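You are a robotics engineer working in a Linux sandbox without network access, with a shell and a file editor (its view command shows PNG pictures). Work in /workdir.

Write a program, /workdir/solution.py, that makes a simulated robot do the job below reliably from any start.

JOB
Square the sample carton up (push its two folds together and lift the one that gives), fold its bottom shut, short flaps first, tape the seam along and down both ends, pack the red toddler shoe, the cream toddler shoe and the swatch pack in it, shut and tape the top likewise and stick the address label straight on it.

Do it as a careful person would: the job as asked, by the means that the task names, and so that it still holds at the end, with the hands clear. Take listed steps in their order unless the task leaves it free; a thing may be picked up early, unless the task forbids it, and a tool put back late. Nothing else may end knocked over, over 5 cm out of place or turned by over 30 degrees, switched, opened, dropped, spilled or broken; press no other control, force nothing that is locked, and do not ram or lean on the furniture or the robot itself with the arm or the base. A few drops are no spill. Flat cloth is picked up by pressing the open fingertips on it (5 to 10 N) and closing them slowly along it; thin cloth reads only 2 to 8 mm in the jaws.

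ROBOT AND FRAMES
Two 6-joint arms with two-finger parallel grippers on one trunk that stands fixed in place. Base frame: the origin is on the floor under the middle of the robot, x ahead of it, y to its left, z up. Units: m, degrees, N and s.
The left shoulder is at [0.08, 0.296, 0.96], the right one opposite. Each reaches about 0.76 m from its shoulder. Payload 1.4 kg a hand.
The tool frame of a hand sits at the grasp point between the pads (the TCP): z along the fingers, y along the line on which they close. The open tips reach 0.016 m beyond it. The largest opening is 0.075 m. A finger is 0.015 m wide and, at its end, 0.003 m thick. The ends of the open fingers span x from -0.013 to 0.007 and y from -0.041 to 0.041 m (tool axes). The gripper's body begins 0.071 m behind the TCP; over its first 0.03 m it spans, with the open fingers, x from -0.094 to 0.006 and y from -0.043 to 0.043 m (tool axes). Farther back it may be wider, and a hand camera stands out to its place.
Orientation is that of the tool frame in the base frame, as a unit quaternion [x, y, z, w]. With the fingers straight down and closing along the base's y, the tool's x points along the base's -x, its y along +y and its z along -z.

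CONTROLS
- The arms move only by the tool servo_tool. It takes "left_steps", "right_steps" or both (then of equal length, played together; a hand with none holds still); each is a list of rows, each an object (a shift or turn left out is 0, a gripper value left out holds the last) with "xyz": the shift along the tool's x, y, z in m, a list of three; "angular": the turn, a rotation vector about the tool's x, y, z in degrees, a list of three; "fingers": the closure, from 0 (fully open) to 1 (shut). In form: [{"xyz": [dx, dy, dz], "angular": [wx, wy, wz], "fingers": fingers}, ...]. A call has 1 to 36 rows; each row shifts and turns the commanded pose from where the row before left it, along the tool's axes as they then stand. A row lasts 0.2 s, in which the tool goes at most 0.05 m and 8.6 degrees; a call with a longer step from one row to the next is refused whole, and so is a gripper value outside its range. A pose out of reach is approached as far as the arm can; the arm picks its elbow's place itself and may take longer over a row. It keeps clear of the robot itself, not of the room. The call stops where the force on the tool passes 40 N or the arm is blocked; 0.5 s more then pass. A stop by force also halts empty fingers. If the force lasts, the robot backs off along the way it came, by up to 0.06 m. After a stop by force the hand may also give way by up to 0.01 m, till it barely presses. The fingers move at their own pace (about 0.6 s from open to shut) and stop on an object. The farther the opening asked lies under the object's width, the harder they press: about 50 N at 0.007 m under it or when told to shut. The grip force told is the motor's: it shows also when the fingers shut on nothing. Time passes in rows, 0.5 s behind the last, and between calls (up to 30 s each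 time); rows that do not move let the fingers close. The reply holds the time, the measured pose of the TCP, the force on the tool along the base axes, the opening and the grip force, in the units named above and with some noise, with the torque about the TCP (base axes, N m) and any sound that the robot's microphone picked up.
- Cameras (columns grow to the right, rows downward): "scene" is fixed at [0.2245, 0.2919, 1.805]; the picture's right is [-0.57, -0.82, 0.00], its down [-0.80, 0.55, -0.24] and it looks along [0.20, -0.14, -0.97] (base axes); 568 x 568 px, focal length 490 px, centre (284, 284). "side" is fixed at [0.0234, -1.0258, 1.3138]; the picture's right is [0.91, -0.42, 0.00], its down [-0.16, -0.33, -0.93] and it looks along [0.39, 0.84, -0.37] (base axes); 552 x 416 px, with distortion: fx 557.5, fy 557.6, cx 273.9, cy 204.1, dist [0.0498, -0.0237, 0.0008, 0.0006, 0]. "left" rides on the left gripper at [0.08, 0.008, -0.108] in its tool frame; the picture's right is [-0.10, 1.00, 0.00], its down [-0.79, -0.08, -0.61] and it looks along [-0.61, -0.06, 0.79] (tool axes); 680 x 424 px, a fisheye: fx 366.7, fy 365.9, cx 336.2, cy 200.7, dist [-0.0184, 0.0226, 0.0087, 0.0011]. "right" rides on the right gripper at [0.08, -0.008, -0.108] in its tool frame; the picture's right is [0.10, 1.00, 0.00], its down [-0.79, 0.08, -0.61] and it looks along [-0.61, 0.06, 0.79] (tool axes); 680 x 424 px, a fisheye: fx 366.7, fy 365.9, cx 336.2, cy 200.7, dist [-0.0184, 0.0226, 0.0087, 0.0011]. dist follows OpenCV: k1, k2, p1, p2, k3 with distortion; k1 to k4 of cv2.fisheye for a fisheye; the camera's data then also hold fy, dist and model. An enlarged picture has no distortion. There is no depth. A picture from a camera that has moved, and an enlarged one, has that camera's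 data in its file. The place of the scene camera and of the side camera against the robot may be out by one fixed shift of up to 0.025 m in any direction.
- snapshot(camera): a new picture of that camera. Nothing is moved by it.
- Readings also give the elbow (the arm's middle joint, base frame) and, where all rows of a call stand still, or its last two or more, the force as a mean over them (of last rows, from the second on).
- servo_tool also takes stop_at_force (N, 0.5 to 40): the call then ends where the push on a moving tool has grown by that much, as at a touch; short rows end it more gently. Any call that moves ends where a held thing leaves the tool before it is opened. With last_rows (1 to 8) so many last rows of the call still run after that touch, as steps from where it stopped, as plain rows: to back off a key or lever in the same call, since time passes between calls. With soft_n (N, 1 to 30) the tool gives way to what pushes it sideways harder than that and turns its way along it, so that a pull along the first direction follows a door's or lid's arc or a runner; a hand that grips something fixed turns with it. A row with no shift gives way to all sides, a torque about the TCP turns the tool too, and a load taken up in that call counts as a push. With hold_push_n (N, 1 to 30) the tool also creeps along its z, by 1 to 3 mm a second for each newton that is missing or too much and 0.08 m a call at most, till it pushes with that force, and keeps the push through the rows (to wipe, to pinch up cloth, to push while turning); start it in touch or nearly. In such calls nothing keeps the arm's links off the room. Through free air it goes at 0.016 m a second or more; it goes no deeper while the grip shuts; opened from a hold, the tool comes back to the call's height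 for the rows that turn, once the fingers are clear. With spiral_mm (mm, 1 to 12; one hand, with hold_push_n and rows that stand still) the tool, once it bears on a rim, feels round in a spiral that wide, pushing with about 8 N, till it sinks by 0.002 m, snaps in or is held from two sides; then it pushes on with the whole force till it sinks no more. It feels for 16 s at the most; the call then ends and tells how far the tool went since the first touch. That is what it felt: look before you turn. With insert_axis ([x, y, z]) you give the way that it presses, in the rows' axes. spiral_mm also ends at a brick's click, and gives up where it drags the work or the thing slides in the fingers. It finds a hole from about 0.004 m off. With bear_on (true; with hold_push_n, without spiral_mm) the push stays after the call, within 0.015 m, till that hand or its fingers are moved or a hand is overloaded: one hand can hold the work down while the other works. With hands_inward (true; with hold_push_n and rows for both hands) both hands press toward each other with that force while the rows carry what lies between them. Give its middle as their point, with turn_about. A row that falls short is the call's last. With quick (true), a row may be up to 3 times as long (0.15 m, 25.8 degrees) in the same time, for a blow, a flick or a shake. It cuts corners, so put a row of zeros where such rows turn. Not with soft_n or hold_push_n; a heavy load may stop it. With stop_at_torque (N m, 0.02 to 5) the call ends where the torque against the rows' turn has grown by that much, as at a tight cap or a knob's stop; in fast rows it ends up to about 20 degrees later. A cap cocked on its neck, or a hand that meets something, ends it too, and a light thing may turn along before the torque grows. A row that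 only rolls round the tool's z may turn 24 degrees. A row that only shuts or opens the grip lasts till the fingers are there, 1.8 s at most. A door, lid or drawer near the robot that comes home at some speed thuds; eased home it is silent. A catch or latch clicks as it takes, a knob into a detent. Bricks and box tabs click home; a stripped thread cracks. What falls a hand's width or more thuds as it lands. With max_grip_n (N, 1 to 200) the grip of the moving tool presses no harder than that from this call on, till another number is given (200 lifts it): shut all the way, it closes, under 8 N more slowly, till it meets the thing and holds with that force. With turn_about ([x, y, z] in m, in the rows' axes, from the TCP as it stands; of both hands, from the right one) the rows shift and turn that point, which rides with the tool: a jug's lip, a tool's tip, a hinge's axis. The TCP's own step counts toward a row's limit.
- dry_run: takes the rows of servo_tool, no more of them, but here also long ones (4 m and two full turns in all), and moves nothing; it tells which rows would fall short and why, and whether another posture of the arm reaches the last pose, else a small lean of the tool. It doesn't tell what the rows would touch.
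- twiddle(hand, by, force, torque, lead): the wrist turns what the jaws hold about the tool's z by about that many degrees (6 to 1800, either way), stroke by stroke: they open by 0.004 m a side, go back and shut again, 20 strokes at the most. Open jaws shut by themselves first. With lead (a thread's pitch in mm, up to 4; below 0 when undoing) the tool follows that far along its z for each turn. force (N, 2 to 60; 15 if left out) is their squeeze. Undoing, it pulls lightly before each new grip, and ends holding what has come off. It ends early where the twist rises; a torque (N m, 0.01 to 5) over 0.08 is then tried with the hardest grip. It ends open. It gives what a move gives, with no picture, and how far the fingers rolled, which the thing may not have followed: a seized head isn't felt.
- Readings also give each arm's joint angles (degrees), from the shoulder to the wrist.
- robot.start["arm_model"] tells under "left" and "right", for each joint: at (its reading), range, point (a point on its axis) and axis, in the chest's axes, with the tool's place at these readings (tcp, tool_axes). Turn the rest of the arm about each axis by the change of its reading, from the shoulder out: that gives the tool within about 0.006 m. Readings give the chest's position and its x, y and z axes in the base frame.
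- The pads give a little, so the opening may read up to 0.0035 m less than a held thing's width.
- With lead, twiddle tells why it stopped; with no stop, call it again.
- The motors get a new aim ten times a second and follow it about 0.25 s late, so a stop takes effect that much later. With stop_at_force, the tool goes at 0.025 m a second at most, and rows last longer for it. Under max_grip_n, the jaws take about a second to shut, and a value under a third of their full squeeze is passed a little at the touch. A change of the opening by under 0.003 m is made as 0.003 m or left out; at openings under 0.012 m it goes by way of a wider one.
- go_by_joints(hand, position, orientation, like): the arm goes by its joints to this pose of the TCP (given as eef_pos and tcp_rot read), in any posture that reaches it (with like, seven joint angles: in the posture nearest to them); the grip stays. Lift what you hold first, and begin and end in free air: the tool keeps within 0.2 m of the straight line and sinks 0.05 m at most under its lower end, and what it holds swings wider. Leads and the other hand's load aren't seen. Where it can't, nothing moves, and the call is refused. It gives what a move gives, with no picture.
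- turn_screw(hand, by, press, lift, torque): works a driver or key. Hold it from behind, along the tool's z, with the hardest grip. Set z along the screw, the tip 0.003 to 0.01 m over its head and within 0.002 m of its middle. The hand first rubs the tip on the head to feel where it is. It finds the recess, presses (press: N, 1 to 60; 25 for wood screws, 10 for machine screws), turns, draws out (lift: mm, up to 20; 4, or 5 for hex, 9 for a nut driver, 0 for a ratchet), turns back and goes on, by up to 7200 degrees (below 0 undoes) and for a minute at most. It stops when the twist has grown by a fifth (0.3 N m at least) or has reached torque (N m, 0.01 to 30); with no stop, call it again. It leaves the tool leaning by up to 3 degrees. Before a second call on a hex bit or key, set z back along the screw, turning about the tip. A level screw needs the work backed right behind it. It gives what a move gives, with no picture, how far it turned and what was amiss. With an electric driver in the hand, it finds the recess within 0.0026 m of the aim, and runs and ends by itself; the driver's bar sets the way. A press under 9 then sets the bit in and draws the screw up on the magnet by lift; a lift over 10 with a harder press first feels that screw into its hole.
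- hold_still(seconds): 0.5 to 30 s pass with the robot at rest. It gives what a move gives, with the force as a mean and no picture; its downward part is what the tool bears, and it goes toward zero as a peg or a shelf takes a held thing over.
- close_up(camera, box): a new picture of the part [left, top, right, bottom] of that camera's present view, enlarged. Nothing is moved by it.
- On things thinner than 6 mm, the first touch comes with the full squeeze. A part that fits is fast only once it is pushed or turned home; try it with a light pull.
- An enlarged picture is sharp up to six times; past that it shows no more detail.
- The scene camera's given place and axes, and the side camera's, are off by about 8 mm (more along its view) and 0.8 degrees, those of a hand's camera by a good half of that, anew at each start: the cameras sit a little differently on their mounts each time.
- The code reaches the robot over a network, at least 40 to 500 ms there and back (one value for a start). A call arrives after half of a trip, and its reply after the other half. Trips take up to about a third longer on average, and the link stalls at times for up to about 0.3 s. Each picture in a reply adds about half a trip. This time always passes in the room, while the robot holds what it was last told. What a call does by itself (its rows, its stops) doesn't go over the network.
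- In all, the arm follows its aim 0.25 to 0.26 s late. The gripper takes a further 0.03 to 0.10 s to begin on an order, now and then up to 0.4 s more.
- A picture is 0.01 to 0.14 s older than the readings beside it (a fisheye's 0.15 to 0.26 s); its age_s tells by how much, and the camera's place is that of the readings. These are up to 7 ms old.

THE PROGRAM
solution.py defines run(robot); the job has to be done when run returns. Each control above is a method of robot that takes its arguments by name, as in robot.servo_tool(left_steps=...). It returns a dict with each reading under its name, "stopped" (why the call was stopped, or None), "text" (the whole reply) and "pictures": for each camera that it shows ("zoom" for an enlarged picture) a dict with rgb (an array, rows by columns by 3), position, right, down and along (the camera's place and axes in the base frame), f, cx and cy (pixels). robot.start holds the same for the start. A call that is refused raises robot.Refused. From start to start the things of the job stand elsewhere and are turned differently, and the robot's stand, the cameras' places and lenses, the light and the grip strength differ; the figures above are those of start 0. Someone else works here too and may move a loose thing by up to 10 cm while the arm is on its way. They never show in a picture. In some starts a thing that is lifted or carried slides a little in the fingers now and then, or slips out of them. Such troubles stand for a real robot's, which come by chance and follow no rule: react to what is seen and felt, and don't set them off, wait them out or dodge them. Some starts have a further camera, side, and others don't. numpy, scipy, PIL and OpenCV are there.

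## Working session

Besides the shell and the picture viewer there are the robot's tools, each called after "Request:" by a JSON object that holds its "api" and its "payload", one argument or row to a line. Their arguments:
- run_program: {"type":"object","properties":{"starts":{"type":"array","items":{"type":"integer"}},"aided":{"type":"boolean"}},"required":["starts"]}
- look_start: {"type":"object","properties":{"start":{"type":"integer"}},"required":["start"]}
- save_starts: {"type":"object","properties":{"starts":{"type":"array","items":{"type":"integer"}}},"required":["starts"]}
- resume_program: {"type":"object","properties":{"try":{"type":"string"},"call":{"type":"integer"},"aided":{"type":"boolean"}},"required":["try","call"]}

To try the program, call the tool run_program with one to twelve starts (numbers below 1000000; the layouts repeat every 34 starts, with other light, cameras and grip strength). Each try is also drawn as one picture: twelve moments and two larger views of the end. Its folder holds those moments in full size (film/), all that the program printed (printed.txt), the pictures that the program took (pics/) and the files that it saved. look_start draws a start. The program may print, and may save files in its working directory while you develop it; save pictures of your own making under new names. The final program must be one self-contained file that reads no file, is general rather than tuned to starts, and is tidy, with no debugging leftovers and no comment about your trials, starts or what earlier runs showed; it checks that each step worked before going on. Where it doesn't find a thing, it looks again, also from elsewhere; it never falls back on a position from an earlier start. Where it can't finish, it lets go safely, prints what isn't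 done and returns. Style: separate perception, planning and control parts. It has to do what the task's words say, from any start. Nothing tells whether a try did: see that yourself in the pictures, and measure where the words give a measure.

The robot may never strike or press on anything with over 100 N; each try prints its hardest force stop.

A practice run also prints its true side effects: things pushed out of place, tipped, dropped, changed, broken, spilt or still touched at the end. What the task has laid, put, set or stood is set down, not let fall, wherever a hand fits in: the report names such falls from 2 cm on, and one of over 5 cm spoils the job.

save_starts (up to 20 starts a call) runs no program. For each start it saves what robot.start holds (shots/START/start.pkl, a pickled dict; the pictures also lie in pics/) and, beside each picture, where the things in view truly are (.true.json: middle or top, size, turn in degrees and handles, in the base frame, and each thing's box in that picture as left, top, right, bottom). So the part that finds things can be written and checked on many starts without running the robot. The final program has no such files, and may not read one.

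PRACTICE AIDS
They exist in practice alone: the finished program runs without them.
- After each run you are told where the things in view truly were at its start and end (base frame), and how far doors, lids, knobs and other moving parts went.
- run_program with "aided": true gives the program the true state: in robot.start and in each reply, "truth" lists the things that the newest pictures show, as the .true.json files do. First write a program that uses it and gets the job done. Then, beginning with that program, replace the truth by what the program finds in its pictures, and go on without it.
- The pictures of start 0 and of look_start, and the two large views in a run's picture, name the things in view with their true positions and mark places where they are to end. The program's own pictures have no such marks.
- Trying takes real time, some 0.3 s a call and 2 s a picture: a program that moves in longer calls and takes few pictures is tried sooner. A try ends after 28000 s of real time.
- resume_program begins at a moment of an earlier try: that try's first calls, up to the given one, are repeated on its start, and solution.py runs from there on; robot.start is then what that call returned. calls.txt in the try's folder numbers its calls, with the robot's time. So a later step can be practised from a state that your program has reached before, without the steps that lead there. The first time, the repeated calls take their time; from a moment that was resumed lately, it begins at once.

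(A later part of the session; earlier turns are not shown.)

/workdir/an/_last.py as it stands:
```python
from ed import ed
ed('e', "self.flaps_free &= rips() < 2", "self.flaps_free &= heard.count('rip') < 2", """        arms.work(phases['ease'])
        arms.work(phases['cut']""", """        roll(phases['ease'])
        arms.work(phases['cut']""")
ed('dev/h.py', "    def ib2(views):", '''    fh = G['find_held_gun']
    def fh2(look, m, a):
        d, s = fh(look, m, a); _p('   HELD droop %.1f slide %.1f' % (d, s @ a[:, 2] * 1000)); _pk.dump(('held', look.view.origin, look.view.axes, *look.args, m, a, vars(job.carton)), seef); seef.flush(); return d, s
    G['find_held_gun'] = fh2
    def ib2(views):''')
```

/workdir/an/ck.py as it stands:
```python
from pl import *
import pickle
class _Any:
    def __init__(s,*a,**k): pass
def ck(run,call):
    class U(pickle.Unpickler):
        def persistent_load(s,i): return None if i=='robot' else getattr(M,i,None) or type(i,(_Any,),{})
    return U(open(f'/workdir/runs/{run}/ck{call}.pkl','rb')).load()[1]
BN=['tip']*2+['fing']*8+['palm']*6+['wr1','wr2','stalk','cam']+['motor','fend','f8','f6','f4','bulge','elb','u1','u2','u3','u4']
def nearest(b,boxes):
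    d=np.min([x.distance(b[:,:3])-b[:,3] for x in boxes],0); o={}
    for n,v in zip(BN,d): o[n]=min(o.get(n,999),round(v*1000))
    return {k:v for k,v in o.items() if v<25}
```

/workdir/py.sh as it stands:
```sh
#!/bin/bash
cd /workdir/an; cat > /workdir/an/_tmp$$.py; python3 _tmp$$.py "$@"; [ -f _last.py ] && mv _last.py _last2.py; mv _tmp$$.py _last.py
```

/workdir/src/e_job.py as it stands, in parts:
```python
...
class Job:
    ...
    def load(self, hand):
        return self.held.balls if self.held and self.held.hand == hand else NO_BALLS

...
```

```bash
cd /workdir && cp -r src bak/src_c17a; for s in 123 131; do sed -n '/=== 1 /,/no room/p' runs/072_start$s/trace.txt | grep -v "pic \|settle" | sed 's/ b:.*t:[-0-9,]*//' | cut -c1-130; done
```

```text
=== 1 square the carton up (call 29, real 48s)
 30   59s follow.travel.come       l[0 5 -2] r[-1 -4 -1] c[422 -35 747] h-102 t0 w2  
 31   61s come.drag                l[1 -1 -2] r[3 0 2] c[422 -35 747] h-102 t0 w2  
 33   64s drag.PRESS               l[1 -2 2]f3 r[4 1 -2]f3 c[422 -35 747] h-102 t0 w2  
 34   65s drag                     l[3 -9 2]f3 r[-1 -9 -3]f3 c[422 -35 747] h-102 t0 w2  
 35   66s drag                     l[2 -12 2]f3 r[-1 -8 -3]f3 c[421 -47 747] h-104 t0 w2  
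 36   68s drag                     l[0 -14 1]f3 r[-2 -8 -3]f3 c[420 -58 747] h-105 t0 w2  
 37   69s drag                     l[-1 -15 1]f3 r[-2 -7 -3]f3 c[419 -68 747] h-106 t0 w2  
 38   70s drag                     l[-1 -15 1]f3 r[-3 -7 -3]f3 c[417 -78 747] h-107 t0 w2  
 39   71s drag                     l[-2 -15 1]f3 r[-4 -7 -3]f3 c[415 -87 747] h-108 t0 w2  
 40   73s drag                     l[-2 -16 1]f3 r[-5 -7 -2]f3 c[415 -87 747] h-108 t0 w2  
 41   74s drag                     l[-3 -16 0]f3 r[-6 -7 -2]f3 c[415 -87 747] h-108 t0 w2  
 42   75s drag                     l[-4 -16 0]f3 r[-7 -7 -3]f3 c[415 -87 747] h-108 t0 w2  
 43   78s drag                     l[-2 -4 4] r[3 -2 0] c[415 -87 747] h-108 t0 w2  
 44   85s follow.travel.stand_aside l[4 -1 3] r[2 -1 -2]  
   SEE carton 0.1s [410 -90] -108.2   
   PLAN strain 0.95
 46   95s follow.travel.come       l[-5 4 -4] r[-3 2 0] c[415 -87 747] h-108 t0 w2  
 47   97s come.square              l[2 1 0] r[3 0 1] c[415 -87 747] h-108 t0 w2  
 50  101s square                   l[8 -3 2]f2 r[5 -2 0]f2 c[415 -87 747] h-108 t0 w2  
 51  103s square                   l[6 -6 2]f6 r[0 -6 -1]f6 c[415 -88 747] h-108 t0 w2  
 52  105s square                   l[7 0 0]f10 r[-6 -1 -3]f10 c[418 -88 758] h-107 t0 w2  
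 53  107s square                   l[7 7 -1]f25 r[-12 -6 -7]f25 c[420 -87 761] h-106 t0 w11  
 54  110s square                   l[0 -1 -3]f12 r[-7 6 8]f12 c[426 -80 784] h-108 t-2 w22  
 55  111s square                   l[-1 -1 -4]f12 r[-7 6 7]f12 c[426 -79 784] h-108 t-2 w22  
 56  112s square                   l[-1 2 -4]f17 r[-7 4 6]f17 c[427 -79 784] h-108 t-2 w22  
 57  114s square                   l[-1 6 -5]f23 r[-8 2 6]f23 c[427 -79 784] h-108 t-2 w22  
 58  116s square                   l[-9 -3 -1] r[1 0 0] c[423 -88 747] h-110 t0 w2  
!! Trying again: the fold did not give.
 59  119s draw_back.let_go         l[4 -3 9] r[-1 3 -2] c[423 -89 751] h-110 t0 w4  
 60  124s follow.travel.stand_aside l[0 3 -4] r[1 0 -4]  
   SEE carton 0.4s [417 -92] -110.5  shear -85 
   PLAN strain 0.63
 62  132s follow.travel.come       l[-1 -2 -2] r[-1 1 2] c[423 -89 751] h-110 t0 w4  
 63  135s come.square              l[-3 -4 0] r[4 1 2] c[423 -89 751] h-110 t0 w4  
 66  139s square                   l[5 -2 2]f2 r[5 3 0]f2 c[423 -89 751] h-110 t0 w4  
 67  141s square                   l[3 -6 2]f6 r[-3 -5 -1]f6 c[423 -90 751] h-110 t0 w4  
 68  143s square                   l[4 0 0]f10 r[-11 -3 -6]f10 c[427 -88 764] h-109 t0 w13  
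 69  145s square                   l[6 8 -2]f25 r[-20 -7 -13]f25 c[430 -88 768] h-108 t0 w16  
 70  147s square                   l[0 2 -5]f12 r[-14 -6 -7]f12 c[435 -75 796] h-110 t0 w37  
 71  148s square                   l[0 2 -5]f12 r[-14 -6 -7]f12 c[435 -75 796] h-110 t0 w37  
 72  155s square                   l[-3 -5 -1] r[2 0 0] c[431 -65 805] h-112 t1 w44  
 73  157s square                   l[-2 -3 -1] r[-5 -2 -2] c[431 -65 805] h-112 t0 w43  
 74  163s square.ERECT             l[-7 -29 12]f1 r[0 10 -8]f1 c[421 -84 845] h-111 t1 w96  
 75  164s square.BEAR              r[0 10 -7]f3 c[421 -84 845] h-111 t1 w96  
 76  167s square.YIELD             l[-2 -3 5] c[425 -84 820] h-110 t0 w64  
 77  171s square.OVERBEND          r[3 8 -3]f1 c[468 77 775] h-105 t0 w21  
 79  189s square.OVERBEND          r[-5 -2 1]f1 c[467 76 774] h-106 t0 w20  
 80  191s square.OVERBEND.GO       r[0 -1 -4] c[467 76 774] h-106 t0 w20  
   SEE carton 0.6s [465 77] -105.9 err [-2 1] 0.2 shear -72 
!! Trying again: the carton is not square.
 82  193s draw_back.let_go         l[0 2 -1] r[-3 0 1] c[467 76 774] h-106 t0 w20  
 83  200s follow.travel.stand_aside l[-4 -2 1] r[-1 -1 0]  
   SEE carton 0.5s [460 75] -106.0  shear -67 
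!! Trying again: the arms have no room for it.
=== 1 square the carton up (call 31, real 49s)
 32   66s follow.travel.come       l[3 3 -1] r[0 -1 0] c[441 -135 747] h-77 t0 w2  
 33   68s come.drag                l[1 -1 0] r[4 -1 3] c[441 -135 747] h-77 t0 w2  
 36   72s drag.PRESS               l[-1 0 -2]f3 r[2 -1 -1]f3 c[441 -135 748] h-77 t0 w2  
 37   74s drag                     l[-10 5 1]f3 r[-8 3 -3]f3 c[441 -134 747] h-77 t0 w2  
 38   75s drag                     l[-12 5 0]f3 r[-18 4 -3]f3 c[433 -130 747] h-75 t0 w2  
 39   77s drag                     l[-14 3 1]f3 r[-20 4 -3]f3 c[420 -125 747] h-75 t0 w2  
 40   78s drag                     l[-14 2 1]f3 r[-21 3 -4]f3 c[409 -121 747] h-75 t0 w2  
 41   80s drag                     l[-14 1 0]f3 r[-21 3 -3]f3 c[398 -117 747] h-75 t0 w2  
 42   81s drag                     l[-13 0 1]f3 r[-20 3 -4]f3 c[388 -114 747] h-75 t0 w2  
 43   82s drag                     l[-12 0 1]f3 r[-21 3 -4]f3 c[387 -114 747] h-75 t0 w2  
 44   83s drag                     l[-10 -3 1]f3 r[-20 3 -4]f3 c[387 -114 747] h-75 t0 w2  
 45   85s drag                     l[-6 -4 1]f3 r[-17 3 -3]f3 c[386 -114 747] h-75 t0 w2  
 46   88s drag                     l[-1 -3 5] r[0 2 2] c[386 -114 747] h-75 t0 w2  
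 47   95s follow.travel.stand_aside l[2 2 -1] r[4 -2 1]  
   SEE carton 0.1s [393 -111] -75.4   
   PLAN strain 0.46
 49  102s follow.travel.come       l[-2 1 0] r[-3 0 -1] c[386 -114 747] h-75 t0 w2  
 50  105s come.square              l[1 -1 -1] r[-1 3 0] c[386 -114 747] h-75 t0 w2  
 52  108s square                   l[2 -2 1]f2 r[5 -1 0]f2 c[386 -114 747] h-75 t0 w2  
 53  110s square                   l[0 2 0]f6 r[3 2 0]f6 c[389 -120 747] h-75 t0 w2  
 54  112s square                   l[0 2 0]f10 r[-1 -2 -2]f10 c[392 -119 758] h-74 t0 w2  
 55  114s square                   l[-1 7 -2]f25 r[0 -10 -8]f25 c[392 -118 761] h-74 t0 w12  
 56  117s square                   l[0 3 -1]f12 r[-6 -5 -6]f12 c[391 -106 789] h-73 t0 w32  
 57  118s square                   l[0 3 -1]f12 r[-6 -5 -6]f12 c[391 -106 790] h-73 t0 w32  
 58  125s square                   l[1 0 1] r[-1 4 -3] c[391 -116 770] h-74 t0 w17  
 59  127s square                   l[0 1 1] r[-3 -1 -2] c[391 -116 770] h-74 t0 w17  
 60  133s square.ERECT             l[1 -4 2]f1 r[-1 -2 -5]f1 c[400 -141 835] h-71 t0 w98  
 61  134s square.BEAR              r[-1 -2 -5]f3 c[400 -141 836] h-71 t0 w99  
 62  136s square.YIELD             l[0 0 0] c[400 -142 828] h-71 t0 w95  
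!! Trying again: stopped in row 4 (left hand): the force on the tool passed its limit at 40 N (the readings are from after the sto
 63  139s draw_back.let_go         l[-1 2 4] r[0 1 1] c[416 -196 794] h-72 t0 w36  
 64  146s follow.travel.stand_aside l[3 5 0] r[-1 1 0] c[416 -196 794] h-72 t0 w36  
   SEE carton 0.4s [422 -190] -72.7 err [6 6] -0.0 shear -50 
!! Trying again: the arms have no room for it.
```

```bash
cd /workdir && sed -n '/^def plan_drag/,/^def plan_stand/p' src/c_planning.py
```

```text
def plan_drag(flat, bench, goal):
    """Two fingertips press on the flat carton and slide it toward the goal."""
    def build(flat, share, line, apart, nearer, pitch, lean):
        def state(part):
            return flat.moved(*(goal.centre - flat.centre)[:2] * part * share, (goal.heading - flat.heading) * part * share)

        def aim(hand, part, height, force):
            grip = Placed(state(part).centre, line + state(part).heading - state(0.5).heading)
            axes = hand_axes(Placed(ZERO, -90), hand, pitch, lean)
            return Aim(grip.spot(-SIDE[hand] * apart, -nearer, TABLE + height), axes, push=-UP * force)

        phases = {'come': both(aim, (0, 0.1, 0), (0, 0.025, 0)),
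                  'press': both(aim, (0, 0.011, 0), (0, 0.011, 3)),
                  'pull': both(aim, *[(min(part / 6, 1), 0.011, 3) for part in range(1, 10)]),
                  'go': both(aim, (1, 0.1, 0))}
        return Stroke(phases, result=state(1))

    return tune(build, flat, bench, share=(0.3, 1, 1, 3), line=(-130, -90, -50), apart=(0.07, 0.11, 0.115),
                nearer=(-0.02, 0, 0.02), pitch=(-10, 10, 35), lean=(0, 15, 35))


def plan_square(flat, bench, movable=False):
    """The left tip stops the fold that stays down; the right one lifts the other and takes the tube past square."""
    face = np.array([0, 0.008, -0.016])

    def build(flat, pitch, lean, across, slide):
        along = flat.along

        def aim(hand, x, z, lean, push=ZERO, at=TIPS):
            axes = turn(flat.across, -SIDE[hand] * lean) @ hand_axes(flat, hand, pitch)
            return Aim(flat.spot(x - flat.HALF, across, TABLE + z), axes, push=push, at=at)

        def pair(*rows):
            return {'left': [left for left, _ in rows], 'right': [right for _, right in rows]}

        def beside(z, push=ZERO):
            return aim('left', -0.011, z, 0, push), aim('right', 0.425, z, 0, push)

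        def squeeze(force, z, up):
            return aim('left', 0.005, 0, lean, along * force - UP * 2), aim('right', 0.418, z, 0, UP * up - along * force)

        def rise(angle, force, inward=0, outward=lean, at=TIPS):
            c, s = cos_sin(angle)
            push = (along + UP * WIDTH * s / (LENGTH + WIDTH * c)) * force
            shift, climb = (slide * min(angle - 55, 35) / 35, 0.015) if at is face and angle >= 55 else (0, 0)
            x, z = (0.242, 0.007) if at is face else (0.246, -0.004)
            return (aim('left', 0.005 + shift + climb * c / s, climb, outward, push),
                    aim('right', x + shift + WIDTH * c, z + WIDTH * s, -inward, -push, at))

        def over(angle, inward, press, pull=1.1):
            c, s = cos_sin(angle + 2)
            push = (UP * c - along * s) * pull - (along * c + UP * s) * press
            return aim('right', 0.242 + slide + WIDTH * c, 0.007 + WIDTH * s, -inward, push, face)

        back = over(110, 15, 0, 0)
        away = aim('left', slide - 0.17, 0.16, 20)
        phases = {
            'come': pair(beside(0.13), beside(0.07), beside(0.045), beside(0.015)),
            'touch': pair(beside(0, -UP * 2)),
            'close': pair(squeeze(6, 0, -2)),
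            'lift': pair(squeeze(10, 0, 0), squeeze(10, 0.02, 2)),
            'press': pair(squeeze(18, 0.02, 1), squeeze(25, 0.022, 2)),
            'raise': pair(rise(14, 22), rise(20, 17), rise(30, 12)),
            'open': pair(rise(42, 7), rise(55, 3), rise(70, 2), rise(80, 1.5), *[rise(angle, 0) for angle in (60, 40, 25, 15)]),
            'regrip': {'left': [aim('left', -0.001, 0, lean)],
                       'right': [rise(15, 0)[1].shifted(along * 0.015), rise(20, 0, at=face)[1].shifted(along * 0.016)]},
            'erect': pair(*[rise(*row, at=face) for row in ((22, 3), (35, 2.5), (48, 2), (55, 1.5, 5), (65, 1.5, 12),
                                                            (78, 1.5, 22, 28), (90, 1.5, 32, 35), (97, 1.5, 35, 38))]),
            'bear': {'right': [over(95, 35, 3)]},
            'yield': {'left': [aim('left', slide - 0.025, 0.04, 38), away]},
            'overbend': {'right': [over(110, 35, 2), over(125, 30, 1.5), over(140, 20, 1), over(150, 15, 0.5)]},
            'ease': {'right': [over(140, 15, 0), over(125, 15, 0), over(110, 15, 0)]},
            'go': {'right': [back.shifted(UP * 0.07 + along * 0.03)]}}
        landing = np.array([(*path[2].point, 0.012) for path in phases['come'].values()])[:, None]
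        rising = np.array([(*flat.spot(flat.HALF - 0.01, out, TABLE + 0.07), 0.008) for out in np.linspace(-1, 1, 12) * (HEIGHT / 2 + FLAP)])
        return Stroke(phases, bench.things['gun'].boxes(), bare=0, snug=0.014,
                      gaps=[*gap_to_boxes(landing, bench.boxes()), gap_to_boxes(rising, bench.things['label'].sheet())],
                      result=Carton(flat.spot(LENGTH / 2 + slide - flat.HALF, 0, TABLE), flat.heading, lying=True))

    return tune(build, flat, bench, movable, ['gun'], pitch=(0, 10, 32, 2), lean=(21, 24, 27, 2), across=(-0.025, 0, 0.025),
                slide=(0.09, 0.12, 0.13))


# --- Moving the squared carton ---

def plan_stand(carton, bench, goal):
```

```bash
cd /workdir && ./py.sh <<'E'
from ck import *
for run in ('072_start131','072_start130'):
    L=load(run)
    for i,(k,kw,r) in enumerate(L):
        if 'force on the tool' in (r.get('stopped') or ''):
            h='left' if 'left hand' in r['stopped'] else 'right'; p=L[i-1][2]
            print(run,i,h,len(kw[h+'_steps']),[ (q[h+'_eef_pos'],q[h+'_joint angles'],q[h+'_contact_force']) for q in (p,r) if h+'_eef_pos' in q])
E
grep -B9 -A1 "a flap does not go down" runs/072_start130/trace.txt | grep -v "pic \|settle" | cut -c1-140;  grep -B7 "40 N" runs/072_start130/trace.txt | grep -v "pic \|settle" | cut -c1-140 | head -9
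```

```text
072_start131 62 left 14 [([0.3599, -0.0231, 0.7633], [37.8, 36.9, 0.0, 122.6, -14.4, 78.4, 62.2], [0.2, 2.3, 1.0]), ([0.3547, -0.0181, 0.7669], [37.5, 35.4, 0.0, 124.2, -14.4, 77.8, 61.3], [-2.5, 0.7, 1.6])]
072_start130 453 right 5 [([0.3955, -0.2507, 0.855], [9.5, -0.5, 0.0, 143.5, -3.8, 97.7, 21.3], [3.6, -0.4, -1.0]), ([0.4012, -0.2397, 0.8191], [11.8, 8.2, 0.0, 145.4, -14.3, 99.5, 23.0], [-0.2, 0.0, 0.5])]
072_start130 458 right 5 [([0.3944, -0.2505, 0.8533], [9.7, -0.2, 0.0, 143.3, -3.3, 98.0, 21.2], [1.4, -0.8, 1.5]), ([0.3949, -0.2384, 0.8181], [12.0, 7.6, 0.0, 145.3, -12.0, 99.1, 23.1], [-1.5, 0.5, -0.6])]
072_start130 463 right 5 [([0.3962, -0.2526, 0.8524], [9.4, 0.3, 0.0, 143.2, -3.8, 98.2, 21.0], [0.3, 0.1, 1.3]), ([0.399, -0.2395, 0.8196], [11.9, 7.9, 0.0, 145.3, -13.1, 99.6, 23.1], [-0.3, 0.2, 0.1])]
372  973s push_flaps.straddle      l[3 -5 10]f8 r[-2 3 4] c[411 -46 792] h-72 t89 w89 b:89,-,90,90 t:102,87,57,-1  
373  980s follow.travel.stand_aside r[-1 1 5] c[411 -46 792] h-72 t89 w89 b:89,89,90,90 t:102,87,57,-1  
   SEE carton 0.1s [414 -48] -72.1 err [3 -2] 0.4  
375  985s follow.travel.come       r[1 -1 -1] c[411 -46 792] h-72 t89 w89 b:89,-,90,90 t:102,87,58,-1  
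376  987s come.push_flaps.fold     r[2 1 -1] c[411 -46 792] h-72 t90 w89 b:89,89,90,90 t:102,87,58,-1  
377  989s push_flaps.fold.TAKE OVER r[-6 1 0]f8 c[411 -46 792] h-72 t89 w89 b:89,89,90,- t:102,87,58,-1  
378  993s push_flaps.fold.YIELD    l[-1 -4 -3] c[396 -51 792] h-71 t89 w89 b:-,89,90,90 t:87,87,49,-1  
379  995s push_flaps.fold.PRESS    r[-45 -7 2]f18 c[396 -51 792] h-71 t89 w89 b:-,89,90,90 t:87,86,45,-1  
!! Trying again: a flap does not go down.
380  999s draw_back.let_go         l[0 -3 -1] r[-1 -2 4] c[389 -52 792] h-72 t89 w89 b:-,89,90,90 t:85,85,32,-1  
448 1181s release                  l[6 0 6] c[461 -96 792] h-110 t89 w89 b:-,89,90,90 t:-,90,90,90  
449 1184s use_gun.RELEASE          r[4 -2 -2] c[461 -96 792] h-110 t89 w89 b:-,89,-,90 t:90,90,90,90  
   SEE carton 0.2s [465 -97] -109.6 err [4 -2] 0.5  
452 1192s follow.travel.come       l[1 -1 -2] r[2 1 1] c[461 -96 792] h-110 t89 w89 b:89,89,-,- t:90,90,90,90  
453 1194s come.handle              l[0 0 0] r[0 0 0] c[461 -96 792] h-110 t89 w89 b:89,89,-,- t:90,90,90,90  
!! Trying again: stopped in row 5 (right hand): the force on the tool passed its limit at 40 N (the readings are from after the stop); the c
454 1197s draw_back.let_go.turn_round l[4 -1 7] r[1 1 -3] c[461 -96 792] h-110 t89 w89 b:89,89,-,- t:90,90,90,90  
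455 1202s follow.travel.stand_aside l[-1 -2 -2] r[-3 1 -5] b:-,-,-,- t:-,-,-,-  
   SEE carton 0.1s [465 -97] -109.5   
```

```bash
cd /workdir && ls && wc src/*.py
```

```text
__pycache__
an
b.sh
bak
dev
last.sh
mk.sh
mont.py
pics
plot.py
py.sh
runs
shots
solution.py
sq.sh
src
start0
t.sh
u.sh
v.sh
   400   2067  15836 src/a_geometry.py
   585   3759  32534 src/b_perception.py
   835   6010  48871 src/c_planning.py
   207   1233  10903 src/d_control.py
   807   3419  36202 src/e_job.py
  2834  16488 144346 total
```

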